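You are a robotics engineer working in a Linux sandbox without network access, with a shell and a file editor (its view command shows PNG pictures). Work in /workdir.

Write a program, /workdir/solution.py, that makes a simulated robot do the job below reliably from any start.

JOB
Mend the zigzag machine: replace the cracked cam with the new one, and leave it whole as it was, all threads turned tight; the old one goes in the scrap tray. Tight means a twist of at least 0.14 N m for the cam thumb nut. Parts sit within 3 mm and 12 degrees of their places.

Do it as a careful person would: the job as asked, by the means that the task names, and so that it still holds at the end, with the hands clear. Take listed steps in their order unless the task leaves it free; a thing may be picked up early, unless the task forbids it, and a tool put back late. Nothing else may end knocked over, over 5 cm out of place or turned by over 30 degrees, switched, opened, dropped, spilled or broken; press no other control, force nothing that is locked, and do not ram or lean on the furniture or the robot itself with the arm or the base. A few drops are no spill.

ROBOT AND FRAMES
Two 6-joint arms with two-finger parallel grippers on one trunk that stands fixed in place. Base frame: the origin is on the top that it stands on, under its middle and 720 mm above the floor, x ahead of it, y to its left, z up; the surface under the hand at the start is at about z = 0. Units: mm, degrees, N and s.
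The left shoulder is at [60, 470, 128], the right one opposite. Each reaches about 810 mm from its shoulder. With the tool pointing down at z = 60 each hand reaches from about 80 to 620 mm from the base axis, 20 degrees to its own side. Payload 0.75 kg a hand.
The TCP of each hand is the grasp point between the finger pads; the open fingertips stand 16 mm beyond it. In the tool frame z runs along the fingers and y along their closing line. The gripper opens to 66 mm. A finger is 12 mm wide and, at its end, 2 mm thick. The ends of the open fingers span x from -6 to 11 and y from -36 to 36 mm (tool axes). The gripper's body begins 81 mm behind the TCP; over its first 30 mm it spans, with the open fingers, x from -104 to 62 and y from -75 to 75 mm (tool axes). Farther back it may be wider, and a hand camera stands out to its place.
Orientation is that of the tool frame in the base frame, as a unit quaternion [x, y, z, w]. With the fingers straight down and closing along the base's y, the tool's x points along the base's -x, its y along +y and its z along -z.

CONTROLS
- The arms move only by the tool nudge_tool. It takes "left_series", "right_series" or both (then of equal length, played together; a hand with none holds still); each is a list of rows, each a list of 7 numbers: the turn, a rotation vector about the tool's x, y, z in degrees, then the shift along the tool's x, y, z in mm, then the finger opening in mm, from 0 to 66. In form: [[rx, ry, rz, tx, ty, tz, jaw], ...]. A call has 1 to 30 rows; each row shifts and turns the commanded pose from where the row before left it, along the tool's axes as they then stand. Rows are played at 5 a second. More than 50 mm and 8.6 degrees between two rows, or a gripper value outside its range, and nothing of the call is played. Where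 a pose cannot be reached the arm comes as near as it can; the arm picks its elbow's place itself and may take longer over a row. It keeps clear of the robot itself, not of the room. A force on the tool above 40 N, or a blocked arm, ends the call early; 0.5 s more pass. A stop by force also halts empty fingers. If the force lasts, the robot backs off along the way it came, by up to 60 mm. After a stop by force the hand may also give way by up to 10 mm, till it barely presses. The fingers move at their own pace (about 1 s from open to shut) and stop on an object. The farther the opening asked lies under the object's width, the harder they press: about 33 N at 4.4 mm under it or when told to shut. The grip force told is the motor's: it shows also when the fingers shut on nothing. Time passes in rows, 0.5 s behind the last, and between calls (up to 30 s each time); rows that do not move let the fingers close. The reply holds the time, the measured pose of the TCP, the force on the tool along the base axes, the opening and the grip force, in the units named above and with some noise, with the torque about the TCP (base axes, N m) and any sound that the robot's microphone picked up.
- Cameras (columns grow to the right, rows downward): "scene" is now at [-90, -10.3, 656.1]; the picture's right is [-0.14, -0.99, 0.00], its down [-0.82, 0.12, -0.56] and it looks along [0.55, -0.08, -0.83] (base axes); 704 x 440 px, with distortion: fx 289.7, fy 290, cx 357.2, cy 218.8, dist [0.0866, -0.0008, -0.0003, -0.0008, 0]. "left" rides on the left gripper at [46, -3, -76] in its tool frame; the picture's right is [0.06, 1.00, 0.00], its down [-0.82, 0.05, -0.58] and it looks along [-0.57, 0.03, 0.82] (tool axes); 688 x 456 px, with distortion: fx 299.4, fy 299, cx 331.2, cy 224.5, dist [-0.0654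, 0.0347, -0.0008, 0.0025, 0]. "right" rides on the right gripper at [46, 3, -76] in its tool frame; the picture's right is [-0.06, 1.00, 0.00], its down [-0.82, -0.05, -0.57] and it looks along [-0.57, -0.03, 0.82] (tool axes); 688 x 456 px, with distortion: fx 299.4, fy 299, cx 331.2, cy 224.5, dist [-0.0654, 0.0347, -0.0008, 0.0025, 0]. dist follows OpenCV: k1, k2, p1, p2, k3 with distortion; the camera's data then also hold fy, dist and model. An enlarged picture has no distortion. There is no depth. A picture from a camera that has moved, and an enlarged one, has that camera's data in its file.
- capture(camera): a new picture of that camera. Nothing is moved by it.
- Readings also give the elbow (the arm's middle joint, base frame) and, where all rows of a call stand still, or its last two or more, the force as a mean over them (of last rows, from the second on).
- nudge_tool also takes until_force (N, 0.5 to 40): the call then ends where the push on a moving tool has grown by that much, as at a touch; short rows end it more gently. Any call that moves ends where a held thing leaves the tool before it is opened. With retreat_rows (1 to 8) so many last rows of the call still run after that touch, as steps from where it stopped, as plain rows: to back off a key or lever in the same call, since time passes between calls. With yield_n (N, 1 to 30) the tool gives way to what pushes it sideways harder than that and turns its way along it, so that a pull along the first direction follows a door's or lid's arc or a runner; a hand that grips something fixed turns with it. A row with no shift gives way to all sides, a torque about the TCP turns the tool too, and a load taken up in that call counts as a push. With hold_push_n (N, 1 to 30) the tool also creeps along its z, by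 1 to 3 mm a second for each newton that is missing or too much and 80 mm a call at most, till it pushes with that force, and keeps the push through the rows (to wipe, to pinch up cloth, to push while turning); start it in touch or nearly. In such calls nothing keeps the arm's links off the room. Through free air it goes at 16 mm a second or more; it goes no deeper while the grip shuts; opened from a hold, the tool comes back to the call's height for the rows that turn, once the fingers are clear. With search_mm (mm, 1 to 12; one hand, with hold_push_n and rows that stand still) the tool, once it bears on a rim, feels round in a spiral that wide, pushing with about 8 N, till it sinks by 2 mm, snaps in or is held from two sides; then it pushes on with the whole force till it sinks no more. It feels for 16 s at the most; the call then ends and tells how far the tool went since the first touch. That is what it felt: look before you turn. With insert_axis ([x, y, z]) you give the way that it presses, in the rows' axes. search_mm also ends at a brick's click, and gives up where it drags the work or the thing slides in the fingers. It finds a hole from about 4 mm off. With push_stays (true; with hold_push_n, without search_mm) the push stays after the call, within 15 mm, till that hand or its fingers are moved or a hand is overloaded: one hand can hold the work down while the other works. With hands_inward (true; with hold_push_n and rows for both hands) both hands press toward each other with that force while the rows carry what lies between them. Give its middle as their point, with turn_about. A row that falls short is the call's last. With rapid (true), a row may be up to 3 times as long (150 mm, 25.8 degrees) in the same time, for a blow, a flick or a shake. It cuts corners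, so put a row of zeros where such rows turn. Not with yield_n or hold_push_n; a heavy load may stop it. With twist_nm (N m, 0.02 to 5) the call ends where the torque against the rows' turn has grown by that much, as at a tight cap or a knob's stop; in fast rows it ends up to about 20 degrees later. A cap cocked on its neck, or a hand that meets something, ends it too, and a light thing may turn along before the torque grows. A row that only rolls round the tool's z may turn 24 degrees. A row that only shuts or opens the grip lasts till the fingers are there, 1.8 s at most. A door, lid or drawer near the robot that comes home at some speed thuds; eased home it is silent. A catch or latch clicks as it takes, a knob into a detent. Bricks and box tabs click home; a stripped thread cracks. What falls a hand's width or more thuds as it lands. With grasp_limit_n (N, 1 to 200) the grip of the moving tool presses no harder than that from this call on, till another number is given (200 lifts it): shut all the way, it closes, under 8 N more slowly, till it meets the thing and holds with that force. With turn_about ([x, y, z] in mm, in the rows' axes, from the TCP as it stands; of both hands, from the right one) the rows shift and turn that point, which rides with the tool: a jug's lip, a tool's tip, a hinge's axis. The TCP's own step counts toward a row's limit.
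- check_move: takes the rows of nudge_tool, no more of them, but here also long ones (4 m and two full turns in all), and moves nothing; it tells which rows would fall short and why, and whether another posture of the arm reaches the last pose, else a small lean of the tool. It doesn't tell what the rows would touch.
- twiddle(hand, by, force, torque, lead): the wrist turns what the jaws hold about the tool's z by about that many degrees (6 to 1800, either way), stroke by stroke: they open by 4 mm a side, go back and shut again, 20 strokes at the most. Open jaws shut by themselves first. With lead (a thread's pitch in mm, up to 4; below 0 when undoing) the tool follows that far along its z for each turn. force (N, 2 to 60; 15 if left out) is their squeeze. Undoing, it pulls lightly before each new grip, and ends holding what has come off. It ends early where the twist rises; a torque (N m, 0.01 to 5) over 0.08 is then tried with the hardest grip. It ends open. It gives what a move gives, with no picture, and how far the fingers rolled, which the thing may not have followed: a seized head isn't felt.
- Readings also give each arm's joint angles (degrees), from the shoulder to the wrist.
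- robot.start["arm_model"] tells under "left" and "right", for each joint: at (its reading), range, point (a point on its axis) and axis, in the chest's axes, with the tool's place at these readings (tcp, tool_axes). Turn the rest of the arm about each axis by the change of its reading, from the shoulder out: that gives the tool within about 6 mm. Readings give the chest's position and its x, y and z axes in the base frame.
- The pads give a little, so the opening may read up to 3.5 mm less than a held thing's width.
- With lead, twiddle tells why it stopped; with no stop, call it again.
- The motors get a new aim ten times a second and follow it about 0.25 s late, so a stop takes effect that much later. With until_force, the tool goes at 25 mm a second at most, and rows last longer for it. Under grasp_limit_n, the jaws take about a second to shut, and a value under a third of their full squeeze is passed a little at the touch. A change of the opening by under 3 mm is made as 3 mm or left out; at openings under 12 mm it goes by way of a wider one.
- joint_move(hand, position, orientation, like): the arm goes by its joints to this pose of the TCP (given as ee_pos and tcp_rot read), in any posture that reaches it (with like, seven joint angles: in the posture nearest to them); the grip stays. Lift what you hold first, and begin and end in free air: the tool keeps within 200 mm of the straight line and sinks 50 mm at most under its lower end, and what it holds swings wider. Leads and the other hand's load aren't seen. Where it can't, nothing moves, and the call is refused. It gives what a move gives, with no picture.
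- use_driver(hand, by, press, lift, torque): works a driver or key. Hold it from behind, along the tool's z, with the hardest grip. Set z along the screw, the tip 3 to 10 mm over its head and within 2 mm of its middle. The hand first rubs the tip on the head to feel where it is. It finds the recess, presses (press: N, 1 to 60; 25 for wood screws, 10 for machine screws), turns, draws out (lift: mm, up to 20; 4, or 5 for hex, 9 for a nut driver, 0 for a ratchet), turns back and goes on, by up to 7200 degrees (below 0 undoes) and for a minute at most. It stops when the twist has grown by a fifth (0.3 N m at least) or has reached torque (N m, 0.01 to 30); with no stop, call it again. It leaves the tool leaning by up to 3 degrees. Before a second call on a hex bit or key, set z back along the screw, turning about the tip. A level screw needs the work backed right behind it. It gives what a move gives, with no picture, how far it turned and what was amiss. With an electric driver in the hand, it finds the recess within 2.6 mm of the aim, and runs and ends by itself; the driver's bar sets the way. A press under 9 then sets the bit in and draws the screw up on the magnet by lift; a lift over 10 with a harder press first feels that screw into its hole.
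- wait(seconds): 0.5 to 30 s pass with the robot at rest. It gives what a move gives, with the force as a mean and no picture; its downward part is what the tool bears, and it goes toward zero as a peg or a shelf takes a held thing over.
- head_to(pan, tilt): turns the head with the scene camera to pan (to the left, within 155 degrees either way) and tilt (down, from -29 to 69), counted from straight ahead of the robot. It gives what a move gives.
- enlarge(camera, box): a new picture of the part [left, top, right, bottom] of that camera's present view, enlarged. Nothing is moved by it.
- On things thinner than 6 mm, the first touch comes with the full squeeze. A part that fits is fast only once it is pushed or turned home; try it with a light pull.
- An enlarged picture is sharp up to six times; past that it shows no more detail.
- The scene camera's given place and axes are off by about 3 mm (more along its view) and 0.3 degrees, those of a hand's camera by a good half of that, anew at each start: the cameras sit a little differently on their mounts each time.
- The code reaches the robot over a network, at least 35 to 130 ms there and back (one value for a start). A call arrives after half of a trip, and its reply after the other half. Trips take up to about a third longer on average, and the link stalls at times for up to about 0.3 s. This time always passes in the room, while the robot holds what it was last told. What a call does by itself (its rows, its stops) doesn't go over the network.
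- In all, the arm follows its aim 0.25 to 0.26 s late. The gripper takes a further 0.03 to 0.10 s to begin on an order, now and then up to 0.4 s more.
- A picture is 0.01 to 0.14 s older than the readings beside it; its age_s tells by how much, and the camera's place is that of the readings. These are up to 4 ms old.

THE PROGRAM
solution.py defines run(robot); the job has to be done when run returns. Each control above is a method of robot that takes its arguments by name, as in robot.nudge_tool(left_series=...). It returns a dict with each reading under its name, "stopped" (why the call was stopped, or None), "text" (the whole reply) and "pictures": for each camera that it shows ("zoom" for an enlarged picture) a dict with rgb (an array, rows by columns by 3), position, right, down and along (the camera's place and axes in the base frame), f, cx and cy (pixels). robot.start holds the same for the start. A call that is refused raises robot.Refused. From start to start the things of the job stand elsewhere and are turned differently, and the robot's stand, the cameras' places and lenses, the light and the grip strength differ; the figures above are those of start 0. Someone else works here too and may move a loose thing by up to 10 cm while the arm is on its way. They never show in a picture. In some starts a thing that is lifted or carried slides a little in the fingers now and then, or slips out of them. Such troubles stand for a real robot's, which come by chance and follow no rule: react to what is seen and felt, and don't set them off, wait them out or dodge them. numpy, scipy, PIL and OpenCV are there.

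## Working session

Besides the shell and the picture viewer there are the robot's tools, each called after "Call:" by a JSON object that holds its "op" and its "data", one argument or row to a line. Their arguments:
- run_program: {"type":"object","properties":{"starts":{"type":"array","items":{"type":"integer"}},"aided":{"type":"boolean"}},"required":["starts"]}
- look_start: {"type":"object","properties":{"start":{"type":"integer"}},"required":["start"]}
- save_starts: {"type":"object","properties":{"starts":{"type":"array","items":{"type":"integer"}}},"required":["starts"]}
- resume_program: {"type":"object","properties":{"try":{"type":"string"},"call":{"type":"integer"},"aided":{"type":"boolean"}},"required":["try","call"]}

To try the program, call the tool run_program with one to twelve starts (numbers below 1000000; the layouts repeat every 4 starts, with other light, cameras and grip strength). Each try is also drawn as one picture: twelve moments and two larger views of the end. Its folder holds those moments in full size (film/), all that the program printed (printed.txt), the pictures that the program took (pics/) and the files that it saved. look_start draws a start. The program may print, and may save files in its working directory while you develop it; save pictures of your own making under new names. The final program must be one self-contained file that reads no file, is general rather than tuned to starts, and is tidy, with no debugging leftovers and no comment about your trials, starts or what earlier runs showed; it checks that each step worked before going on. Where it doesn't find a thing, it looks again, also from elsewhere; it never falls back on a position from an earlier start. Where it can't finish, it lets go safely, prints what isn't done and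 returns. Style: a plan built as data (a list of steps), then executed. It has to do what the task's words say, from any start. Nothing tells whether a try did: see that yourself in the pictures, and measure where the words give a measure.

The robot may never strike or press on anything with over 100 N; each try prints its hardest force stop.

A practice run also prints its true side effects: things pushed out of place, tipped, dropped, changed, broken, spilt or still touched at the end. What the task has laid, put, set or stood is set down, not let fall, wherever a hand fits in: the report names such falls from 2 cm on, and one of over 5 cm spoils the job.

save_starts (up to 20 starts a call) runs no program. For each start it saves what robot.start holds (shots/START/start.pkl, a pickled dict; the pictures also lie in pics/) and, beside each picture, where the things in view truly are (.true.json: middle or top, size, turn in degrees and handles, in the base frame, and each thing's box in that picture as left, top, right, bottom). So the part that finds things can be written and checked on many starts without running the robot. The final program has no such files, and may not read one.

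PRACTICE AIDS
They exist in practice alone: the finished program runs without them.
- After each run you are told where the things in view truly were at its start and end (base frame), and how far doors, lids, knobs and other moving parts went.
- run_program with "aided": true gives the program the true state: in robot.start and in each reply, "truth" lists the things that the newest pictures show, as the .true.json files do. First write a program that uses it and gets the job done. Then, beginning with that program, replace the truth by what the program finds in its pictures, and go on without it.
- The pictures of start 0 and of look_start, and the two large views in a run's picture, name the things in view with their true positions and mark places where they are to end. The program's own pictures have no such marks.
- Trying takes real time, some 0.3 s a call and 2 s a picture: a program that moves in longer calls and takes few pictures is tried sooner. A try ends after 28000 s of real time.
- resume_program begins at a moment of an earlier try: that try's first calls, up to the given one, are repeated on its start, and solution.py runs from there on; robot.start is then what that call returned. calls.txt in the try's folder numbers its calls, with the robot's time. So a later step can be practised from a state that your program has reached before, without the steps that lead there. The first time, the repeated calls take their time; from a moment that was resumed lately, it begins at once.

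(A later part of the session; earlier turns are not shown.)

```bash
cd /workdir && cat src/d_vision.py src/e_belief.py src/g_bench.py
```

```text
# ---------------------------------------------------------------------------- fitting shapes to pictures

class View:
    """An undistorted picture; points are given in the camera's axes."""

    def __init__(self, picture):
        self.rgb = picture["rgb"].astype(np.float32)
        self.soft = cv2.GaussianBlur(self.rgb, (0, 0), 1.5)
        self.f, self.centre = picture["f"], np.array([picture["cx"], picture["cy"]])
        self.given = camera_pose(picture)
        self.hidden = np.zeros(self.rgb.shape[:2], np.uint8)

    def pixels(self, points):
        return self.f * points[..., :2] / np.maximum(points[..., 2:], 1) + self.centre

    def hide(self, points, border=2.0):
        """Marks the convex hull of these points as hidden."""
        ahead = points[:, 2] > 30
        if ahead.any():
            a, b = points[ahead, None], points[None, ~ahead]
            cuts = a + (b - a) * (a[..., 2:] - 30) / (a[..., 2:] - b[..., 2:])
            pixels = self.pixels(np.vstack([points[ahead], cuts.reshape(-1, 3)]))
            hull = cv2.convexHull(pixels.astype(np.int32))
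            cv2.fillConvexPoly(self.hidden, hull, 1)
            cv2.polylines(self.hidden, [hull], True, 1, int(2 * border) + 1)

    def shows(self, pixels):
        height, width = self.hidden.shape
        u, v = np.moveaxis(np.round(pixels).astype(int), -1, 0)
        inside = (u > 3) & (u < width - 4) & (v > 3) & (v < height - 4)
        return inside & (self.hidden[np.clip(v, 0, height - 1), np.clip(u, 0, width - 1)] == 0)


def camera_pose(picture):
    axes = np.array([picture[k] for k in ("right", "down", "along")], float).T
    return pose(picture["position"], Rotation.from_matrix(axes).as_matrix())


def colours(image, pixels):
    pixels = pixels.astype(np.float32)
    return cv2.remap(image, pixels[..., 0], pixels[..., 1], cv2.INTER_LINEAR, borderMode=cv2.BORDER_REPLICATE)


def blueness(view, pixels):
    red, _, blue = np.moveaxis(colours(view.soft, pixels), -1, 0)
    return (blue - red) / (blue + red + 10)


def strength(change, cue, lenience):
    """How much a change of colour speaks for an edge."""
    agreement = (change * cue).sum(-1)
    return np.where(lenience > 0, np.maximum(agreement, lenience * np.linalg.norm(change, axis=-1)), agreement)


class Samples:
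    """The edge points of a shape that face a camera, given the shape's pose in the camera's axes."""

    def __init__(self, shape, T):
        eye, rows = inverse(T)[:3, 3], []
        for edges in shape:
            points, shown = edges.seen_from(eye)
            same = np.tile([*edges.cue, edges.depth, edges.weight, edges.lenience], (len(points), 1))
            rows.append(np.c_[points, edges.along, edges.out, same][shown])
        table = np.vstack(rows)
        self.points, self.along, self.out, self.cue = (table[:, k:k + 3] for k in (0, 3, 6, 9))
        self.depth, self.weight, self.lenience = table[:, 12:].T


def contrast_score(view, samples, poses, spread):
    """For each pose, how well the colours on the two sides of the edges agree with the shape."""
    step = spread * samples.depth[:, None] * samples.out
    sides = [view.pixels(np.einsum("kij,nj->kni", poses[:, :3, :3], samples.points + sign * step) + poses[:, None, :3, 3])
             for sign in (-1, 1)]
    inner, outer = (colours(view.soft, side) for side in sides)
    contrast = strength(inner - outer, samples.cue, samples.lenience) / (15 + (inner + outer).mean(-1) / 2)
    return (np.clip(contrast / .3, -.5, 1) * view.shows(sides[0]) * view.shows(sides[1])) @ samples.weight


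def rough_pose(view, shape, T, covariance, random, count=1200):
    """Cross-entropy search round T; gives the best step in the shape's own axes."""
    samples, weights = Samples(shape, T), np.linalg.inv(covariance)
    mean, scatter = np.zeros(6), 1.5 * covariance
    for spread in (1, 1, 1, .8, .7, .5, .4):
        steps = mean + random.standard_normal((count, 6)) @ np.linalg.cholesky(scatter).T
        poses = np.tile(np.eye(4), (count, 1, 1))
        poses[:, :3, :3], poses[:, :3, 3] = Rotation.from_rotvec(steps[:, 3:], degrees=True).as_matrix(), steps[:, :3]
        score = sum(contrast_score(view, samples, T @ poses, k * spread) for k in (1, .4))
        score -= .3 * ((steps @ weights) * steps).sum(1)
        best = steps[np.argsort(-score)[:40]]
        mean, scatter = best[:15].mean(0), 1.3 * np.cov(best.T) + .1 * scatter
    return mean


def nearest_edges(view, samples, T, reach):
    """Searches across each edge point: which show, which were found, and the offsets and normals."""
    at = view.pixels(transform(T, samples.points))
    along = unit(view.pixels(transform(T, samples.points + .1 * samples.along)) - at + 1e-9)
    normal = along[:, ::-1] * [1, -1]
    outward = view.pixels(transform(T, samples.points + .1 * samples.out)) - at
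    normal *= np.where((outward * normal).sum(1) < 0, -1, 1)[:, None]
    offsets = np.arange(-reach - 3, reach + 3.1, .5)
    line = at[:, None] + normal[:, None] * offsets[:, None]
    profile = np.mean([colours(view.rgb, line + k * along[:, None]) for k in (-1, 0, 1)], 0)
    change = -2 * ndimage.gaussian_filter1d(profile, 1.8, axis=1, order=1)
    slope = strength(change, samples.cue[:, None], samples.lenience[:, None])
    peak = (slope >= np.roll(slope, 1, 1)) & (slope > np.roll(slope, -1, 1)) & (abs(offsets) <= reach)
    merit = peak * slope * np.exp(-.5 * (offsets / (.8 * reach)) ** 2)
    row, k = np.arange(len(at)), np.clip(merit.argmax(1), 1, len(offsets) - 2)
    a, b, c = slope[row, k - 1], slope[row, k], slope[row, k + 1]
    offset = offsets[k] + np.clip(.25 * (a - c) / np.minimum(a - 2 * b + c, -1e-6), -.5, .5)
    shown = view.shows(at + 2 * normal) & view.shows(at - 2 * normal) & (transform(T, samples.points)[:, 2] > 20)
    return shown, shown & peak[row, k] & (b > .8 + .015 * profile.mean((1, 2))), offset, normal


class Fit:
    """A shape's pose in the camera's axes, refined from a guess with a given covariance.

    step leads from the guess to the pose; information is what the picture alone tells of it;
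    support is the share of the edge points in sight that lie on an edge.
    """

    def __init__(self, view, shape, guess, covariance, step):
        weights = np.linalg.inv(covariance)
        for reach in (9, 6, 4, 3, 3, 2.5):
            T = guess @ from_vector(step)
            samples = Samples(shape, T)
            shown, found, offset, normal = nearest_edges(view, samples, T, reach)
            X = transform(T, samples.points)
            pull = (view.f / X[:, 2:] * np.c_[normal, -(normal * X[:, :2]).sum(1) / X[:, 2]]) @ T[:3, :3]
            J = np.c_[pull, np.radians(np.cross(samples.points, pull))]
            change = np.zeros(6)
            for _ in range(6):
                trust = found * samples.weight / (1 + ((offset - J @ change) / (reach / 3)) ** 2) ** 2
                self.information = J.T @ (J * trust[:, None])
                change = np.linalg.solve(self.information + weights, J.T @ (trust * offset) - weights @ step)
            step = to_vector(from_vector(step) @ from_vector(change))
        close = found & (abs(offset - J @ change) < 1.5)
        self.step, self.pose = step, guess @ from_vector(step)
        self.count = close.sum()
        self.support = (close @ samples.weight) / max(shown @ samples.weight, 1)
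        self.merit = close @ samples.weight - .5 * step @ weights @ step
        self.good = self.support > .55 and self.count >= 14 and step @ weights @ step < 40


def fit_shape(view, shape, guess, covariance):
    """The best fit from the guess itself and, where that is loose or fits badly, from searches round it."""
    random = np.random.default_rng(0)
    fits = [Fit(view, shape, guess, covariance, np.zeros(6))]
    loose = view.f * np.sqrt(np.trace(covariance[:3, :3])) / np.linalg.norm(guess[:3, 3]) > 6
    for attempt in range(3):
        if max(fit.support for fit in fits) < .75 or (loose and attempt == 0):
            fits.append(Fit(view, shape, guess, covariance, rough_pose(view, shape, guess, covariance, random)))
    return max(fits, key=lambda fit: fit.merit)


def best_places(view, shape, camera, places, apart, count):
    """Of these upright poses (x, y, z, yaw), the few separate ones at which the shape suits the picture best."""
    poses = np.tile(np.eye(4), (len(places), 1, 1))
    poses[:, :3, 3], poses[:, :3, :3] = places[:, :3], Rotation.from_euler("z", places[:, 3:], degrees=True).as_matrix()
    poses, scores = inverse(camera) @ poses, np.zeros(len(places))
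    patch = np.unique(places // (150, 150, 1, 20), axis=0, return_inverse=True)[1].ravel()
    for members in (np.flatnonzero(patch == k) for k in range(patch.max() + 1)):
        samples = Samples(shape, poses[members[len(members) // 2]])
        samples.lenience *= places[0, 2] > 0  # against the table, the colours have to follow their cue
        scores[members] = contrast_score(view, samples, poses[members], 1) / samples.weight.sum()
    best = []
    while len(best) < count and scores.max() > .15:
        best.append(places[scores.argmax()])
        scores[np.linalg.norm(places[:, :2] - best[-1][:2], axis=1) < apart] = 0
    return best


def grid(*axes):
    return np.stack(np.meshgrid(*axes, indexing="ij"), -1).reshape(-1, len(axes)).astype(float)


# ---------------------------------------------------------------------------- what the robot believes

class Belief:
    """One Kalman filter over named blocks of corrections: to the cameras, the arms and the things."""

    def __init__(self):
        self.span, self.x, self.P = {}, np.zeros(0), np.zeros((0, 0))

    def __getitem__(self, name):
        return self.x[self.span[name]]

    def forget(self, name, sigma, keep=0.0):
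        """Lets a block fall back to zero with this spread, wholly or in part."""
        if name not in self.span:
            self.span[name] = slice(len(self.x), len(self.x) + len(sigma))
            self.x, self.P = np.pad(self.x, (0, len(sigma))), np.pad(self.P, (0, len(sigma)))
        block = self.span[name]
        self.x[block] *= keep
        self.P[block] *= keep
        self.P[:, block] *= keep
        self.loosen(name, np.sqrt(1 - keep ** 2) * np.array(sigma))

    def loosen(self, name, sigma):
        self.P[self.span[name], self.span[name]] += np.diag(np.square(sigma))

    def spread(self, measure):
        """The derivative of the pose measure() by the corrections, and that pose's covariance."""
        now = self.x

        def trial(x):
            self.x = x
            return measure()

        J = derivative(trial, now)
        self.x = now
        return J, J @ self.P @ J.T + .1 ** 2 * np.eye(6)

    def learn(self, measure, fit):
        """Takes in a fit that began at measure() with the covariance of spread(measure)."""
        before = self.x
        for _ in range(3):
            J, S = self.spread(measure)
            miss = to_vector(inverse(measure()) @ fit.pose) + J @ (self.x - before)
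            self.x = before + self.P @ J.T @ np.linalg.solve(S, miss)
        gain = fit.information @ np.linalg.inv(np.eye(6) + S @ fit.information)
        self.P = self.P - self.P @ J.T @ gain @ J @ self.P
        self.P = (self.P + self.P.T) / 2


class Thing:
    """A thing that stands on the table (no carrier), sits on another thing or is held by an arm."""

    def __init__(self, belief, name):
        self.belief, self.name, self.is_cam = belief, name, name.endswith("cam")
        self.carrier, self.anchor, self.last_seen = None, None, None
        self.set_side(upturned=False)

    def set_side(self, upturned):
        self.upturned = upturned
        self.shape, self.body, self.grip = MODELS[self.name][upturned]
        self.height = max(part[:, 2].max() for part in self.body)

    def put(self, carrier, anchor, sigma):
        self.carrier, self.anchor = carrier, anchor
        self.belief.forget(self.name, sigma)

    def lose(self):
        if self.anchor is not None:
            self.last_seen = self.top()
        self.carrier, self.anchor = None, None
        self.set_side(upturned=False)

    def local(self):
        return self.anchor @ from_vector(self.belief[self.name])

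    def pose(self):
        return self.carrier.pose() @ self.local() if self.carrier else self.local()

    def top(self):
        return transform(self.pose(), [0, 0, self.height])


# ---------------------------------------------------------------------------- looking

# Spreads of a thing's place (mm) and turn (degrees).
ON_TABLE = (4, 4, .4, .2, .2, 8)
ON_SPINDLE = (.3, .3, .4, .4, .4, 3)
IN_HAND = (1.5, .8, 1.5, 2, 2, 3)
UNSURE = (2, 2, 3, 1.5, 1.5, 6)
LEANING = (5, 5, 6, 10, 10, 8)

CONVINCING = .77  # the support that a fit needs where it is only a guess that the thing is there
WORK_AREA = np.array([[-40, -560], [640, 560]])
POLE = solid(ring(48, 12), 0, 300)


class TableMap:
    """Which cells of the table are bare, and how high the things on it stand."""

    CELL, CORNER, UNKNOWN = 8.0, np.array([-200, -720]), 280

    def __init__(self, bench, view):
        self.bench = bench
        self.points = grid(np.arange(112), np.arange(180), [0]).reshape(112, 180, 3) * self.CELL + [*self.CORNER, 0]
        self.bases = [solid(ring(radius, 12) + arm.shoulder[:2], 0, height)
                      for arm in bench.arms for radius, height in ((116, 12), (80, 90), (65, 200))] + [POLE]
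        to_camera = inverse(bench.head.pose())
        view.hidden[:] = 0
        for body in self.bodies():
            view.hide(transform(to_camera, body), 3)
        pixels = view.pixels(transform(to_camera, self.points))
        shade, shown = blueness(view, pixels), view.shows(pixels)
        self.bare = shown & (shade > .45 * np.percentile(shade[shown], 80))
        self.unknown = ndimage.binary_opening(shown & ~self.bare, iterations=2)

    def bodies(self, without=()):
        things = [thing for thing in self.bench.known() if thing not in without and not isinstance(thing.carrier, Arm)]
        return self.bases + [transform(thing.pose(), body) for thing in things for body in thing.body]

    def cells(self, points):
        index = np.round((points[..., :2] - self.CORNER) / self.CELL).astype(int)
        return tuple(np.moveaxis(np.clip(index, 0, np.array(self.bare.shape) - 1), -1, 0))

    def heights(self, without, margin):
        """The height of all but these things, each grown sideways by the margin."""
        heights = self.unknown * np.float32(self.UNKNOWN)
        for body in self.bodies(without):
            outline = cv2.convexHull(np.int32(self.cells(body)[::-1]).T.copy())
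            heights = np.maximum(heights, cv2.fillConvexPoly(np.zeros_like(heights), outline, float(body[:, 2].max())))
        return cv2.dilate(heights, cv2.getStructuringElement(cv2.MORPH_ELLIPSE, (2 * round(margin / self.CELL) + 1,) * 2))

    def give_up(self, point):
        """Counts the table round a point as taken."""
        self.bare &= np.linalg.norm(self.points[..., :2] - point[:2], axis=-1) > 30

    def room(self):
        """For each cell, how far it is to the nearest one that is not bare."""
        return ndimage.distance_transform_edt(self.bare) * self.CELL


class Bench:
    """The robot's arms and cameras and the things on the table."""

    def __init__(self, robot):
        self.link, self.belief = Link(robot), Belief()
        self.head = HeadCamera(self.link, self.belief)
        self.arms = [Arm(self.link, self.belief, side) for side in ("left", "right")]
        self.things = {name: Thing(self.belief, name) for name in MODELS}
        self.machine, self.cover, self.nut, self.tray = (self.things[k] for k in ("machine", "cover", "nut", "tray"))
        self.table = None

    def known(self):
        return [thing for thing in self.things.values() if thing.anchor is not None]

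    def blockers(self, camera, thing):
        """Convex bodies that may stand between the camera and the thing."""
        bodies = []
        for arm in self.arms:
            tool = arm.pose()
            if camera in (self.head, arm.camera):
                bodies += [transform(tool, body) for body in finger_bodies(arm.opening())]
            if camera is self.head:
                pivots = arm.chain.pivots(arm.chain.links(arm.joints))
                ball = solid(ring(38, 6), -30, 30)
                bodies.append(transform(tool, HAND_POINTS))
                bodies += [np.vstack([a + ball, b + ball]) for a, b in zip(pivots, pivots[1:])]
        if thing is self.machine:
            bodies.append(transform(thing.pose(), SHAFT_BLOCKS))
        level = DECK_TOP if thing is self.machine else thing.top()[2]
        if DECK_TOP < level < STUD_TOP - 2:
            bodies.append(transform(self.machine.pose(), solid(ring(5, 8), level, STUD_TOP)))
        for other in self.known():
            covered = self.cover.carrier is self.machine and other.carrier is self.machine and other is not self.cover
            if other not in (thing, thing.carrier, self.tray) and not covered and other.top()[2] > level + 2:
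                bodies += [transform(other.pose(), body) for body in other.body]
        return bodies

    def close_up(self, camera, thing):
        spread = self.belief.spread(lambda: inverse(camera.pose()) @ thing.pose())[1]
        border = solid(box(-1, 1, -1, 1), -1, 1) * (6 + 2.5 * np.sqrt(np.diag(spread)[:3].max()))
        outline = solid(box(-41, 41, -86, 191), DECK_TOP, STUD_TOP) if thing is self.machine else np.vstack(thing.body)
        return camera.picture((transform(thing.pose(), outline)[:, None] + border).reshape(-1, 3),
                              6 if camera is self.head else 2.5)

    def match(self, camera, view, thing):
        """Fits the thing's shape to the view, starting from where the thing is believed to be."""
        view.hidden[:] = 0
        for body in self.blockers(camera, thing):
            view.hide(transform(inverse(camera.pose()), body))

        def measure():
            return inverse(camera.pose()) @ thing.pose()

        return measure, fit_shape(view, thing.shape, measure(), self.belief.spread(measure)[1])

    def see(self, camera, thing, view=None, support=0.0):
        """Whether the thing shows about where it is believed to be; if so, the belief is refined."""
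        measure, fit = self.match(camera, view or self.close_up(camera, thing), thing)
        seen = fit.good and fit.support > support
        if seen:
            self.belief.learn(measure, fit)
        return seen

    def follow(self, camera, thing, sigma):
        """Like see, for a thing that may have shifted: a second look allows for so much more spread."""
        if self.see(camera, thing):
            return True
        self.belief.loosen(thing.name, sigma)
        return self.see(camera, thing)

    def calibrate_hand_camera(self, arm):
        def measure():
            return inverse(arm.camera.pose()) @ arm.pose()

        fit = fit_shape(arm.camera.picture(), finger_edges(arm.opening()), measure(), self.belief.spread(measure)[1])
        if fit.good:
            self.belief.learn(measure, fit)

    def cam_poses(self, camera, view, cam, place, sigma):
        """Tries a cam at a place either way up and in every turn: for each, the fit's merit, the side and the pose."""
        sight = camera.pose()[:3, 3] - place[:3]
        for upturned in (False, True):
            cam.set_side(upturned)
            cam.put(None, shifted(upright(*place), *sight[:2] / sight[2] * cam.shape[0].z0), sigma)
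            T = camera.pose() @ self.match(camera, view, cam)[1].pose
            T = T if place[2] > 0 else upright(*T[:2, 3])
            for turned in (T @ upright(0, 0, 0, yaw) for yaw in range(0, 360, 12)):
                fit = Fit(view, cam.shape, inverse(camera.pose()) @ turned, np.diag(np.square(sigma)), np.zeros(6))
                yield fit.merit - 4 * upturned, upturned, turned  # the plain underside is the easier to mistake

    def examine(self, camera, thing, place, step):
        """Takes a close look at a place (x, y, z, yaw) where the thing may stand; off the bare table a cam may lean."""
        sigma = LEANING if thing.is_cam and place[2] > 0 else (step, step, *ON_TABLE[2:])
        thing.put(None, upright(*place), sigma)
        view = self.close_up(camera, thing)
        if thing.is_cam:
            _, upturned, T = max(self.cam_poses(camera, view, thing, place, sigma), key=lambda tried: tried[0])
            thing.set_side(upturned)
            thing.put(None, T, sigma)
            face = transform(inverse(camera.pose()) @ T, solid(ring(17, 24), *[thing.shape[0].z1] * 2))
            shade = np.median(blueness(view, view.pixels(face[None])))
            if min(CAM_BLUENESS, key=lambda name: abs(CAM_BLUENESS[name] - shade)) != thing.name:
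                return False
        return self.see(camera, thing, view, CONVINCING)

    def search(self, camera, thing, low, high, z=0.0):
        """Looks for a thing that stands at height z anywhere between these corners."""
        step = thing.shape[0].depth * .8
        yaws = np.arange(-90, 90, 5 if thing is self.cover else 12) if thing in (self.cover, self.tray) else [0]
        places = grid(np.arange(low[0], high[0], step), np.arange(low[1], high[1], step), [z], yaws)
        reach = np.abs(np.vstack(thing.body)[:, :2]).max()
        area = box(low[0] - reach, high[0] + reach, low[1] - reach, high[1] + reach)
        view = camera.picture(solid(area, z, z + thing.height))
        for other in self.known():
            if other not in (thing, self.tray) and other.top()[2] > z + 5 and (other is not self.machine or z < DECK_TOP):
                for body in other.body:
                    view.hide(transform(inverse(camera.pose()) @ other.pose(), body))
        for place in best_places(view, thing.shape[:1], camera.pose(), places, 4 * step, 4):
            if self.examine(camera, thing, place, step):
                return True
        thing.anchor = None
        thing.set_side(upturned=False)
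        return False

    def search_near(self, camera, thing, point, radius, z=0.0):
        return self.search(camera, thing, point[:2] - radius, point[:2] + radius, z)

    def face_machine(self):
        self.head.turn_to(self.machine.top() * [1, 1, .4] + [60, 60, 0])

    def still_there(self, thing):
        """Whether the head camera shows a thing where it was left; if not, it counts as lost."""
        if thing.anchor is not None:
            self.belief.loosen(thing.name, (1, 1, .5 if thing.carrier else 0, 0, 0, 1))
            if not self.see(self.head, thing):
                thing.lose()
        return thing.anchor is not None

    def spot(self, thing):
        """Looks for a lost thing on the table with the head camera: round where it was, then all over."""
        near = thing.last_seen is not None and self.search_near(self.head, thing, thing.last_seen, 130)
        return near or self.search(self.head, thing, *WORK_AREA)

    def scan(self, thing):
        """Looks for a lost thing more closely: in the tray, on the deck, and over the table with the head turned."""
        if thing not in (self.cover, self.tray):
            if self.tray.anchor is not None and self.search_near(self.head, thing, self.tray.top(), 36, TRAY_FLOOR):
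                return True
            deck = transform(self.machine.pose(), solid(box(-40, 40, -85, 190), 0, 0))
            if self.cover.carrier is not self.machine and self.search(self.head, thing, deck.min(0), deck.max(0), DECK_TOP):
                return True
        found = False
        for y in (280, -280):
            if not found:
                self.head.turn_to(np.array([250, y, 0.]))
                corners = grid((-40, 280), (y - 280, y))
                found = any(self.search(self.head, thing, corner, corner + (330, 290)) for corner in corners)
        self.face_machine()
        return found
```

```bash
cd /workdir && cat src/f_arm.py
```

```text
# ---------------------------------------------------------------------------- the robot

class Trouble(Exception):
    """A step did not go as it should."""


TROUBLES = (Trouble, np.linalg.LinAlgError, cv2.error)  # a fit that breaks down is met in the same way


class Link:
    """Calls the robot and keeps its newest readings."""

    def __init__(self, robot):
        self.robot, self.readings = robot, dict(robot.start)

    def call(self, control, **arguments):
        try:
            reply = getattr(self.robot, control)(**arguments)
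        except self.robot.Refused as refusal:
            raise Trouble(f"{control} was refused: {refusal}") from refusal
        self.readings.update(reply)
        return reply


def row_between(A, B):
    """The turn and the shift that take the tool from A to B."""
    return np.roll(to_vector(inverse(A) @ B), 3).tolist()


class Chain:
    """An arm's kinematics, over the six joints that turn."""

    def __init__(self, model, chest):
        self.turning = np.linalg.norm(model["axis"], axis=1) > .5
        self.at, self.limits, points, axes = (np.array(model[key], float)[self.turning]
                                              for key in ("at", "range", "point", "axis"))
        self.points, self.axes = transform(chest, points), unit(axes) @ chest[:3, :3].T
        self.tool = chest @ pose(model["tcp"], Rotation.from_matrix(np.transpose(model["tool_axes"])).as_matrix())

    def links(self, joints):
        """How each link has moved from the model's posture."""
        moves = [np.eye(4)]
        for point, axis, angle in zip(self.points, self.axes, np.radians(joints - self.at)):
            turn = cv2.Rodrigues(axis * angle)[0]
            moves.append(moves[-1] @ pose(point - turn @ point, turn))
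        return np.array(moves[1:])

    def pose(self, joints):
        return self.links(joints)[-1] @ self.tool

    def pivots(self, links):
        return np.einsum("kij,kj->ki", links[:, :3, :3], self.points) + links[:, :3, 3]

    def solve(self, T, joints, margins=0):
        """The joint angles for the pose T, or as near as it gets, in the posture of the given ones."""
        low, high = self.limits.T
        for _ in range(40):
            links = self.links(joints)
            now, axes = links[-1] @ self.tool, np.einsum("kij,kj->ki", links[:, :3, :3], self.axes)
            J = np.c_[np.radians(np.cross(axes, now[:3, 3] - self.pivots(links))), 4 * axes].T
            miss = np.r_[T[:3, 3] - now[:3, 3], 4 * to_vector(T @ inverse(now))[3:]]
            change = np.linalg.solve(J.T @ J + (1e-3 + min(miss @ miss, 400) / 400) * np.eye(6), J.T @ miss)
            joints = np.clip(joints + change * min(1, 20 / (abs(change).max() + 1e-9)), low + margins, high)
            if abs(change).max() < 1e-3:
                break
        return joints


class Camera:
    def __init__(self, link, name):
        self.link, self.name = link, name
        start = link.robot.start["pictures"][name]
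        self.lens, self.size = View(start), np.array(start["rgb"].shape[1::-1])

    def picture(self, points=None, most=5.0):
        """An undistorted view of everything, or enlarged round the given points of the room."""
        middle, zoom = self.size / 2, 1.0
        if points is not None:
            pixels = np.clip(self.lens.pixels(transform(inverse(self.pose()), points)), 0, self.size)
            low, high = pixels.min(0), pixels.max(0)
            middle, zoom = (low + high) / 2, np.clip((self.size / (high - low + 16)).min(), 1, most)
        half = self.size / zoom / 2
        middle = np.clip(middle, half, self.size - half)
        box = np.round(np.r_[middle - half, middle + half]).astype(int).tolist()
        view = View(self.link.call("enlarge", camera=self.name, box=box)["pictures"]["zoom"])
        self.taken_from(view.given)
        return view


class HeadCamera(Camera):
    def __init__(self, link, belief):
        super().__init__(link, "scene")
        self.belief, self.given = belief, self.lens.given
        belief.forget("scene", (2.5, 2.5, 4, .3, .3, .3))

    def taken_from(self, given):
        self.given = given

    def pose(self):
        return self.given @ from_vector(self.belief["scene"])

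    def turn_to(self, point):
        x, y, z = point - self.given[:3, 3]
        pan, tilt = np.degrees(np.arctan2([y, -z], [x, np.hypot(x, y)]))
        self.link.call("head_to", pan=pan, tilt=min(68.0, tilt))
        return self.picture()


class HandCamera(Camera):
    def __init__(self, link, belief, arm):
        super().__init__(link, arm.side)
        self.belief, self.arm = belief, arm
        self.mount = inverse(arm.reading()) @ self.lens.given
        belief.forget(arm.side + " camera", (1.2, 1.2, 2, .2, .2, .2))

    def taken_from(self, given):
        self.arm.note(given @ inverse(self.mount))

    def pose(self):
        return self.arm.pose() @ self.mount @ from_vector(self.belief[self.name + " camera"])


class Arm:
    """One arm. Its poses are the tool's believed true ones; the readings' errors are taken out here."""

    SLACK = np.array([.22, .55, .45, .15, .2, .25])  # how far friction holds each joint behind its aim
    DRIFT = np.array([.3, .4, .4, .4, .4, .3])       # the part of a reading's error that changes with posture
    BENT = np.array([0, 0, 14, 0, 0, 0])             # keeps the elbow from passing through the straight

    def __init__(self, link, belief, side):
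        self.link, self.belief, self.side = link, belief, side
        readings = link.readings
        chest = pose(readings["chest position"], Rotation.from_matrix(np.transpose(readings["chest axes"])).as_matrix())
        self.chain = Chain(readings["arm_model"][side], chest)
        self.shoulder = self.chain.points[1]
        self.joints = self.chain.solve(self.reading(), self.chain.at)
        self.home = self.chain.pose(self.joints)
        self.command, self.droop = None, np.array([0, -1., -.5, 0, 0, 0])
        self.jaw = min(66.0, self.opening())
        belief.forget(side + " offsets", (1.5, 1.2, 1.5, 3.5, 2.5, 2.5))
        belief.forget(side + " drift", self.DRIFT)
        belief.forget(side + " stand", (1.5, 1.5, 1.5))
        self.camera = HandCamera(link, belief, self)

    def reading(self):
        readings = self.link.readings
        return pose(readings[self.side + "_ee_pos"], Rotation.from_quat(readings[self.side + "_tcp_rot"]).as_matrix())

    def opening(self):
        return self.link.readings[self.side + "_opening"]

    def twist(self):
        """The torque that works against a roll of the wrist, its own friction included."""
        return -float(np.dot(self.link.readings[self.side + "_torque"], self.reading()[:3, 2]))

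    def wrist(self):
        """How far the wrist is rolled about the tool's z."""
        return self.joints[5] * np.sign(self.chain.axes[5] @ self.chain.tool[:3, 2])

    def note(self, reading):
        joints = self.chain.solve(reading, np.array(self.link.readings[self.side + "_joint angles"])[self.chain.turning])
        self.belief.forget(self.side + " drift", self.DRIFT, np.exp(-np.linalg.norm(joints - self.joints) / 200))
        self.joints = joints

    def errors(self):
        return self.belief[self.side + " offsets"] + self.belief[self.side + " drift"]

    def pose_at(self, joints):
        return shifted(self.chain.pose(joints + self.errors()), *self.belief[self.side + " stand"])

    def pose(self):
        return self.pose_at(self.joints)

    def joints_for(self, T, near):
        """The joint readings with which the tool truly is at T."""
        errors = self.errors()
        return self.chain.solve(shifted(T, *-self.belief[self.side + " stand"]), near + errors, self.BENT) - errors

    def bearing(self, point):
        return np.degrees(np.arctan2(*(point - self.shoulder)[1::-1]))

    def posture(self, T):
        """The joint readings for T, or None where T is out of easy reach."""
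        joints = self.joints_for(T, np.array([self.bearing(T[:3, 3]) * self.chain.axes[0, 2], 0, 90, 0, 90, 0]))
        low, high = self.chain.limits.T
        easy = (joints > low + (5, 5, 20, 5, 120, 35)).all() and (joints < high - (5, 5, 8, 5, 4, 35)).all()
        return joints if easy and gap(self.pose_at(joints), T).max() < .2 else None

    def clears_body(self, T):
        """Asks the robot whether the tool may come down to T, with a little to spare, without meeting its body."""
        nearer, joints = shifted(T, *5 * unit(self.shoulder - T[:3, 3])[:2]), self.posture(T)
        way = [self.joints_for(shifted(nearer, z=z), joints) for z in (50, 36, 22, 8, -6)]
        aims = [self.commanded()] + [self.chain.pose(q + self.droop) for q in [(self.joints + way[0]) / 2] + way]
        rows = [[*row_between(a, b), self.jaw] for a, b in zip(aims, aims[1:])]
        return "robot's body" not in self.link.call("check_move", **{self.side + "_series": rows})["text"]

    def commanded(self):
        """The commanded pose; after a stop, it is taken to be the one that holds the arm where it is."""
        if self.command is None:
            self.command = self.chain.pose(self.joints + self.droop)
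        return self.command

    def do(self, control, **arguments):
        """A call after which the commanded pose is no longer known."""
        reply = self.link.call(control, **arguments)
        self.command = None
        self.note(self.reading())
        return reply

    def find_command(self):
        """In free air, sets the commanded pose to a known one that leaves the tool where it is."""
        aim = self.chain.pose(self.joints + self.droop)
        self.do("joint_move", hand=self.side, position=aim[:3, 3].tolist(),
                orientation=Rotation.from_matrix(aim[:3, :3]).as_quat().tolist(),
                like=self.link.readings[self.side + "_joint angles"])
        self.command = aim

    def nudge(self, rows, **limits):
        """Plays rows of a turn and a shift; tells why they were stopped, if they were."""
        command = self.command
        series = [[*map(float, row), self.jaw] for row in rows]
        reply = self.do("nudge_tool", **{self.side + "_series": series}, **limits)
        stopped = reply["stopped"] or ("a pose is out of reach" if "out of reach" in reply["text"] else None)
        if command is not None and not stopped:
            for row in series:
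                command = command @ from_vector(row[3:6] + row[:3])
            self.command = command
        return stopped

    def play(self, aims):
        """Commands these joint angles one after the other."""
        command, rows = self.commanded(), []
        for aim in map(self.chain.pose, aims):
            count = int(max(gap(command, aim) / (48, 8.4))) + 1
            for goal in [between(command, aim, (k + 1) / count) for k in range(count)]:
                rows.append(row_between(command, goal))
                command = goal
        for first in range(0, len(rows), 30):
            stopped = self.nudge(rows[first:first + 30])
            if stopped:
                raise Trouble(f"the {self.side} arm was stopped: {stopped}")

    def aim(self, goal, start):
        """The command that brings the joints from start to goal against gravity and friction."""
        return goal + self.droop + .9 * self.SLACK * np.clip((goal - start) / .1, -1, 1)

    def glide(self, *path, step=25.0):
        """Moves along straight lines through these poses."""
        start, joints, aims = self.pose(), self.joints, []
        for end in path:
            count = int(max(gap(start, end) / (step, 6))) + 1
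            for k in range(count):
                T = between(start, end, (k + 1) / count)
                goal = self.joints_for(T, joints)
                if gap(self.pose_at(goal), T).max() > 15:
                    raise Trouble(f"the {self.side} arm does not reach {T[:3, 3].round()}")
                aims.append(self.aim(goal, joints))
                joints = goal
            start = end
        self.play(aims + aims[-1:] * 2)

    def raised(self, T, level):
        """T with its fingertips at least at this level, leaning outward as far as the reach asks."""
        tips = (T @ TIPS)[:3, 3]
        T, tips = shifted(T, z=max(level - tips[2], 0)), np.r_[tips[:2], max(level, tips[2])]
        heading = upright(*tips, self.bearing(tips))
        for lean in range(0, 46, 3):
            leaning = heading @ from_vector([0, 0, 0, 0, -lean, 0]) @ inverse(heading) @ T
            if self.posture(leaning) is not None:
                return leaning
        raise Trouble(f"the {self.side} arm does not reach over {tips.round()}")

    def travel(self, goal, level):
        """Goes up to a level, across and down to the goal."""
        if abs(self.wrist()) > 130:
            unroll = from_vector([0, 0, 0, 0, 0, -self.wrist()])
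            clear = self.raised(self.pose() @ unroll, min(level, (self.pose() @ TIPS)[2, 3] + 20))
            self.glide(clear @ inverse(unroll), step=8)
            self.roll(-self.wrist())
        up, over = self.raised(self.pose(), level), self.raised(goal, level)
        across = []
        for share in np.linspace(0, 1, 7):
            T = self.pose_at(self.posture(up) + share * (self.posture(over) - self.posture(up))) @ TIPS
            T[:3, 3] = (up @ TIPS + share * (over - up) @ TIPS)[:3, 3]
            across.append(self.raised(T @ inverse(TIPS), 0))
        self.glide(*across, goal)

    def trim(self, T, learning=.2):
        """A small correction toward T, made mostly by the wrist, whose joints stick least."""
        miss = self.joints_for(T, self.joints) - self.joints
        J = derivative(lambda joints: self.chain.pose(joints) @ TIPS, self.joints) / np.c_[[.2, .2, .6, .3, .3, .3]]
        goal = self.joints + np.linalg.solve(J.T @ J + np.diag([100, 150, 40, 1, 1, 1]), J.T @ J @ miss)
        self.play([self.aim(goal, self.joints)] * 3)
        self.droop = np.clip(self.droop + learning * np.clip(goal - self.joints, -1, 1), -2.5, 2.5)

    def miss(self, T):
        """How far the fingertips are from where T has them: sideways, in height, and in degrees."""
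        x, y, z = (self.pose() @ TIPS - T @ TIPS)[:3, 3]
        return np.array([np.hypot(x, y), abs(z), gap(self.pose(), T)[1]])

    def settle(self, T, within=(1.0, 1.5, 1.2), tries=8):
        """In free air, corrects till the tool is this near to T."""
        for _ in range(tries):
            if (self.miss(T) < within).all():
                return True
            self.trim(T)
        return (self.miss(T) < within).all()

    def roll(self, angle, pace=22.0, **limits):
        """Rolls the wrist alone by this angle about the tool's z; tells why it stopped short, if it did."""
        count = int(abs(angle) / pace) + 1
        return self.nudge([[0, 0, angle / count, 0, 0, 0]] * count + [[0] * 6], **limits)

    def set_jaw(self, opening, **limits):
        self.jaw = opening
        self.nudge([[0] * 6] * 2, **limits)
        return self.opening()


DOWN = from_vector([0, 0, 0, 0, 180, 0])
TIPS = pose((0, 0, TIP))


def pointing_down(azimuth, lean=0.0):
    """The tool's axes with its camera looking toward the azimuth and its fingers leaning that way."""
    return from_vector([0, 0, 0, 0, 0, azimuth]) @ from_vector([0, 0, 0, 0, -lean, 0]) @ DOWN
```

```bash
cd /workdir && cat src/h_hands.py
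```

```text
# ---------------------------------------------------------------------------- handling things

def grip_pose(grip, heading, lean):
    """The tool's pose in the axes of a thing that it holds."""
    return pose((0, 0, grip.height)) @ pointing_down(heading, lean) @ pose((-PAD_MIDDLE, 0, -TIP))


def on_edge(grip):
    """The pose of an upturned cam that has been tipped about its grip's closing line till it stands on its rim."""
    return from_vector([0, 0, CAM_RADIUS, 0, -90, 0]) @ upright(0, 0, -12.5, -yaw_of(grip @ DOWN))


def on_deck(T):
    """Whether a pose lies up on the machine and not down on the table."""
    return T[2, 3] > DECK_TOP - 30


Move = namedtuple("Move", "effort arm grip target")


def easiest_first(moves, limit=np.inf):
    return sorted((move for move in moves if move.effort < limit), key=lambda move: move.effort)


class Hands:
    """Chooses arms and grips, and picks things up and sets them down."""

    def __init__(self, bench):
        self.bench, self.belief = bench, bench.belief
        self.missed = []  # the tool poses of grips that a hand did not get to

    # ------------------------------------------------------------------------ choosing

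    def effort(self, arm, thing, place, grip, heights):
        """How awkward it is to hold a thing at a place; infinite where that is out of reach or would hit something."""
        table, T = self.bench.table, place @ grip
        tips = (T @ TIPS)[:3, 3]
        radius = np.linalg.norm(tips[:2] - arm.shoulder[:2])
        hand = np.vstack([tips + share * (transform(T, HAND_POINTS) - tips) for share in (.5, .75, 1)])
        if not 120 < radius < 660 or (hand[:, 2] < heights[0][table.cells(hand)] + 10).any():
            return np.inf
        joints = arm.posture(T)
        rise = max(thing.grip.clear - place[2, 3], 4) if on_deck(place) else 20
        if joints is None or abs(joints[5]) > 120 or arm.posture(shifted(T, z=rise)) is None:
            return np.inf
        elbow, wrist = arm.chain.pivots(arm.chain.links(joints))[[2, 4]]
        forearm = np.linspace(elbow, wrist, 8)[2:]
        if (forearm[:, 2] < heights[1][table.cells(forearm)] + 45).any():
            return np.inf
        crowding = (hand[:, 2] < heights[1][table.cells(hand)] + 10).mean()
        return (joints[5] / 60) ** 2 + (joints[3] / 30) ** 2 + (radius / 400) ** 2 + (50 / joints[2]) ** 2 + 30 * crowding

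    def heights(self, thing, margin):
        """Height maps of what the hand has to keep off: with the margin that it needs, and with an ample one."""
        bench = self.bench
        stack = [other for other in bench.known() if other.carrier is bench.machine and other is not bench.cover]
        return [bench.table.heights([thing] + stack, size) for size in (margin, 32)]

    def grips_on(self, thing, leans=None):
        """The ways to take a thing where it is, the easiest first, as moves without a target."""
        if thing.carrier in self.bench.arms:
            return [Move(0, thing.carrier, inverse(thing.local()), None)]
        heights, moves = self.heights(thing, 8), []
        for arm in self.bench.arms:
            for rank, lean in enumerate(leans or thing.grip.leans):
                for heading in thing.grip.headings:
                    grip = grip_pose(thing.grip, heading, lean)
                    misses = sum((gap(thing.pose() @ grip, T) < (20, 25)).all() for T in self.missed)
                    if misses < 2:
                        effort = rank + 6 * misses + self.effort(arm, thing, thing.pose(), grip, heights)
                        moves.append(Move(effort, arm, grip, None))
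        return easiest_first(moves)

    def choose(self, thing, grips, places, margin=10, tipped=False):
        """The easiest move from one of these grips to one of these places, or None."""
        heights, best = self.heights(thing, margin), Move(np.inf, None, None, None)
        for first, arm, grip, _ in grips:
            if first + 1 < best.effort:
                targets = [place @ on_edge(grip) if tipped else place for place in places]
                moves = easiest_first([Move(first + self.effort(arm, thing, target, grip, heights), arm, grip, target)
                                       for target in targets], best.effort)
                if moves and (thing.carrier is arm or arm.clears_body(thing.pose() @ grip)):
                    best = next((move for move in moves if arm.clears_body(move.target @ grip)), best)
        return best if best.arm else None

    def free_places(self, thing, arms):
        """Places on the bare table, well apart from everything else, that suit these arms: each one's cost and poses."""
        table, long = self.bench.table, thing is self.bench.cover
        places = grid(np.arange(12, 600, 16), np.arange(-560, 560, 16), [0], np.arange(-90, 90, 15) if long else [0])
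        radius = np.max([np.linalg.norm(places[:, :2] - arm.shoulder[:2], axis=1) for arm in arms], 0)
        room = table.room()
        if long:
            along = np.c_[-np.sin(np.radians(places[:, 3])), np.cos(np.radians(places[:, 3]))]
            spare = np.min([room[table.cells(places[:, :2] + k * along)] for k in range(-110, 111, 22)], 0) - 52
            cost = ((radius - 440) / 80) ** 2 + (places[:, 3] / 40) ** 2 - np.minimum(spare, 40) / 8
        else:
            spare, way = room[table.cells(places)] - 30, np.linalg.norm(places[:, :3] - self.bench.machine.top(), axis=1)
            cost = ((radius - 320) / 80) ** 2 + way / 100 - np.minimum(spare, 40) / 10
        cost += 8 * (places[:, 0] < 170)  # near the table's edge, and where it would hide the rest
        cost[(spare < 5) | (radius > 640)] = np.inf
        for _ in range(16):
            if np.isfinite(cost.min()):
                x, y, z, yaw = places[cost.argmin()]
                yield cost.min(), [upright(x, y, z, turn) for turn in ([yaw] if long else range(0, 360, 20))]
                cost[(np.linalg.norm(places[:, :2] - (x, y), axis=1) < 50) & (abs(places[:, 3] - yaw) < 40)] = np.inf

    def choose_aside(self, thing, leans=None, also_for=None, tipped=False):
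        """The easiest move to a free place on the table, which may also have to suit a given arm."""
        grips, moves = self.grips_on(thing, leans), []
        for margin in (24, 10):  # with room to spare, the hand can come back for it
            for arm in self.bench.arms:
                for cost, places in self.free_places(thing, [arm, also_for or arm]):
                    move = self.choose(thing, [grip for grip in grips if grip.arm is arm], places, margin, tipped)
                    if move:
                        moves.append(move._replace(effort=move.effort + cost))
                        break
            if moves:
                return easiest_first(moves)[0]
        raise Trouble(f"no hand can bring the {thing.name} to a free place")

    # ------------------------------------------------------------------------ moving

    def load(self, arm):
        return next((thing for thing in self.bench.known() if thing.carrier is arm), None)

    def level(self, arm):
        """The height at which the fingertips and their load pass over everything."""
        load = self.load(arm)
        tops = [thing.top()[2] for thing in self.bench.known() if thing is not load]
        return max(tops + [STUD_TOP + 5]) + 25 + (load.grip.height if load else 0)

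    def travel(self, arm, goal):
        arm.travel(goal, self.level(arm))
        if gap(arm.pose(), goal)[0] > 20:
            arm.find_command()
            raise Trouble(f"the {arm.side} arm does not arrive where it is sent")
        arm.settle(goal, (2.5, 3.5, 2), 3)

    def rest(self, arm):
        for _ in range(2):
            if gap(arm.pose(), arm.home)[0] > 30:
                arm.travel(arm.home, self.level(arm))
                arm.find_command()

    def peer(self, thing):
        """Looks for a lost thing with the hand cameras, which see behind the machine too."""
        for arm in self.bench.arms:
            for x, y in ((380, 130), (330, 380), (130, 230)):
                point = np.array([x, y * np.sign(arm.shoulder[1]), 0])
                tips = upright(*point[:2], 300, arm.bearing(point)) @ pose((-40, 0, 0)) @ pointing_down(0, -10)
                arm.jaw = 66
                arm.travel(arm.raised(tips @ inverse(TIPS), 0), self.level(arm))
                if self.bench.search_near(arm.camera, thing, point, 170):
                    self.rest(arm)
                    return True
            self.rest(arm)
        return False

    def holding(self, thing, target):
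        """The tool pose at which the held thing is at the target."""
        return target @ inverse(thing.local())

    def grips(self, arm, thing):
        return abs(arm.opening() - thing.grip.width) < 2.5

    def check_hold(self, thing):
        """Looks how the thing lies in the fingers now."""
        arm = thing.carrier
        if not self.grips(arm, thing):
            raise Trouble(f"the {thing.name} is not in the fingers as it should be")
        self.belief.loosen(thing.name, .4 * np.array(IN_HAND))
        if not self.bench.follow(arm.camera, thing, 3 * np.array(IN_HAND)):
            raise Trouble(f"the {thing.name} does not show in the fingers")

    def reach_for(self, arm, thing, grip):
        """Brings the open fingers round a thing, looking at it on the way."""
        bench = self.bench
        arm.jaw = thing.grip.opening
        self.missed.append(thing.pose() @ grip)
        self.travel(arm, arm.raised(thing.pose() @ grip, thing.top()[2] + 45))
        for height in (thing.height - thing.grip.height + 12, 0, None):
            if thing.carrier is bench.machine and thing is not bench.cover:
                bench.see(arm.camera, bench.machine)
            if not bench.follow(arm.camera, thing, UNSURE):
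                thing.lose()
                raise Trouble(f"the {thing.name} is not where it was")
            if height is not None:
                goal = arm.raised(shifted(thing.pose() @ grip, z=height), 0)
                arm.glide(goal, step=6)
                arm.settle(goal, (1.5, 3, 1.5) if height else (1.2, 1.5, 1.5), 6)
        if not arm.settle(thing.pose() @ grip, (2.5, 3, 3)):
            raise Trouble(f"the fingers do not get round the {thing.name}")
        self.missed.pop()

    def grasp(self, arm, thing):
        opening = arm.set_jaw(0)
        if not self.grips(arm, thing):
            arm.set_jaw(thing.grip.opening + 6)
            raise Trouble(f"the fingers shut to {opening} mm on the {thing.name}")

    def take_over(self, arm, thing):
        self.grasp(arm, thing)
        thing.put(arm, inverse(arm.pose()) @ thing.pose(), (1, 1, .5, .7, .7, 2))
        self.check_hold(thing)

    def lift(self, thing):
        """Draws a held thing straight up till it is clear of the table or of the spindle."""
        arm, start = thing.carrier, thing.pose()
        height = STUD_TOP + (20 if thing is self.bench.cover else 9) if on_deck(start) else start[2, 3] + 20
        for extra in (0, 6, 12):
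            if thing.pose()[2, 3] < height - 5:
                arm.glide(self.holding(thing, shifted(start, z=height + extra - start[2, 3])), step=6)
        if thing.pose()[2, 3] < height - 5:
            raise Trouble(f"the {thing.name} does not come up")

    def press(self, thing, target, depth):
        """Lowers a held thing as if to this depth under the target; tells how high over the target it stays."""
        thing.carrier.glide(self.holding(thing, shifted(target, z=-depth)), step=3)
        return thing.pose()[2, 3] - target[2, 3]

    def wiggle(self, thing, target, depth, swing=4.0):
        """Like press, but slides the thing to and fro on what it bears on, so that it can drop in."""
        off = unit(thing.pose()[:2, 3] - target[:2, 3])
        across = off[::-1] * (1, -1)
        path = [shifted(target, *swing * way, -depth) for way in (-off, 0 * off, across, -across, 0 * off, off, 0 * off)]
        thing.carrier.glide(*(self.holding(thing, T) for T in path), step=2)
        return thing.pose()[2, 3] - target[2, 3]

    def let_go(self, thing, carrier, sigma):
        """Opens the fingers round a thing that now bears on its carrier, and draws back."""
        arm, T = thing.carrier, thing.pose()
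        arm.glide(arm.pose())
        arm.set_jaw(thing.grip.opening)
        T = upright(*T[:3, 3], yaw_of(T))
        thing.put(carrier, inverse(carrier.pose()) @ T if carrier else T, sigma)
        arm.glide(arm.raised(arm.pose(), thing.top()[2] + 25), step=8)

    def touch_down(self, thing, target):
        """Lowers a held thing to the target, feeling for the surface."""
        thing.carrier.glide(self.holding(thing, shifted(target, z=6)), step=8)
        for depth in (5, 10, 15):
            height = self.press(thing, target, depth)
            if height > 3 - depth:
                break
        if height > 12:
            raise Trouble(f"the {thing.name} does not get down to where it is to be left")

    def set_down(self, thing, target):
        """Sets a held thing down at the target; tells whether it then shows there."""
        arm = thing.carrier
        self.belief.loosen(thing.name, IN_HAND)
        self.bench.see(arm.camera, thing)
        self.touch_down(thing, target)
        self.let_go(thing, None, ON_TABLE)
        thing.anchor[2, 3] = target[2, 3]
        return self.bench.see(arm.camera, thing)

    def leave(self, thing, target):
        """Carries a held thing to a place on the table and sets it down there."""
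        self.bench.table.give_up(target[:3, 3])
        self.travel(thing.carrier, self.holding(thing, shifted(target, z=25)))
        if not self.set_down(thing, target):
            raise Trouble(f"the {thing.name} does not show where it was set down")

    def roll_over(self, cam, target):
        """Stands a held cam on its rim at the target, and rolls it onto its underside between light fingers."""
        arm = cam.carrier
        self.travel(arm, self.holding(cam, shifted(target, z=25)))
        self.touch_down(cam, target)
        start, angles = cam.pose(), np.radians(range(10, 61, 10))
        arc = CAM_RADIUS * (np.outer(np.sin(angles), target[:3, 2]) + np.outer(np.cos(angles) - 1, (0, 0, 1))) - (0, 0, 2)
        try:
            arm.set_jaw(0, grasp_limit_n=4)
            arm.glide(*(self.holding(cam, shifted(start, *shift)) for shift in arc), step=2)
            self.let_go(cam, None, ON_TABLE)
        finally:
            arm.set_jaw(arm.jaw, grasp_limit_n=200)
        cam.lose()
```

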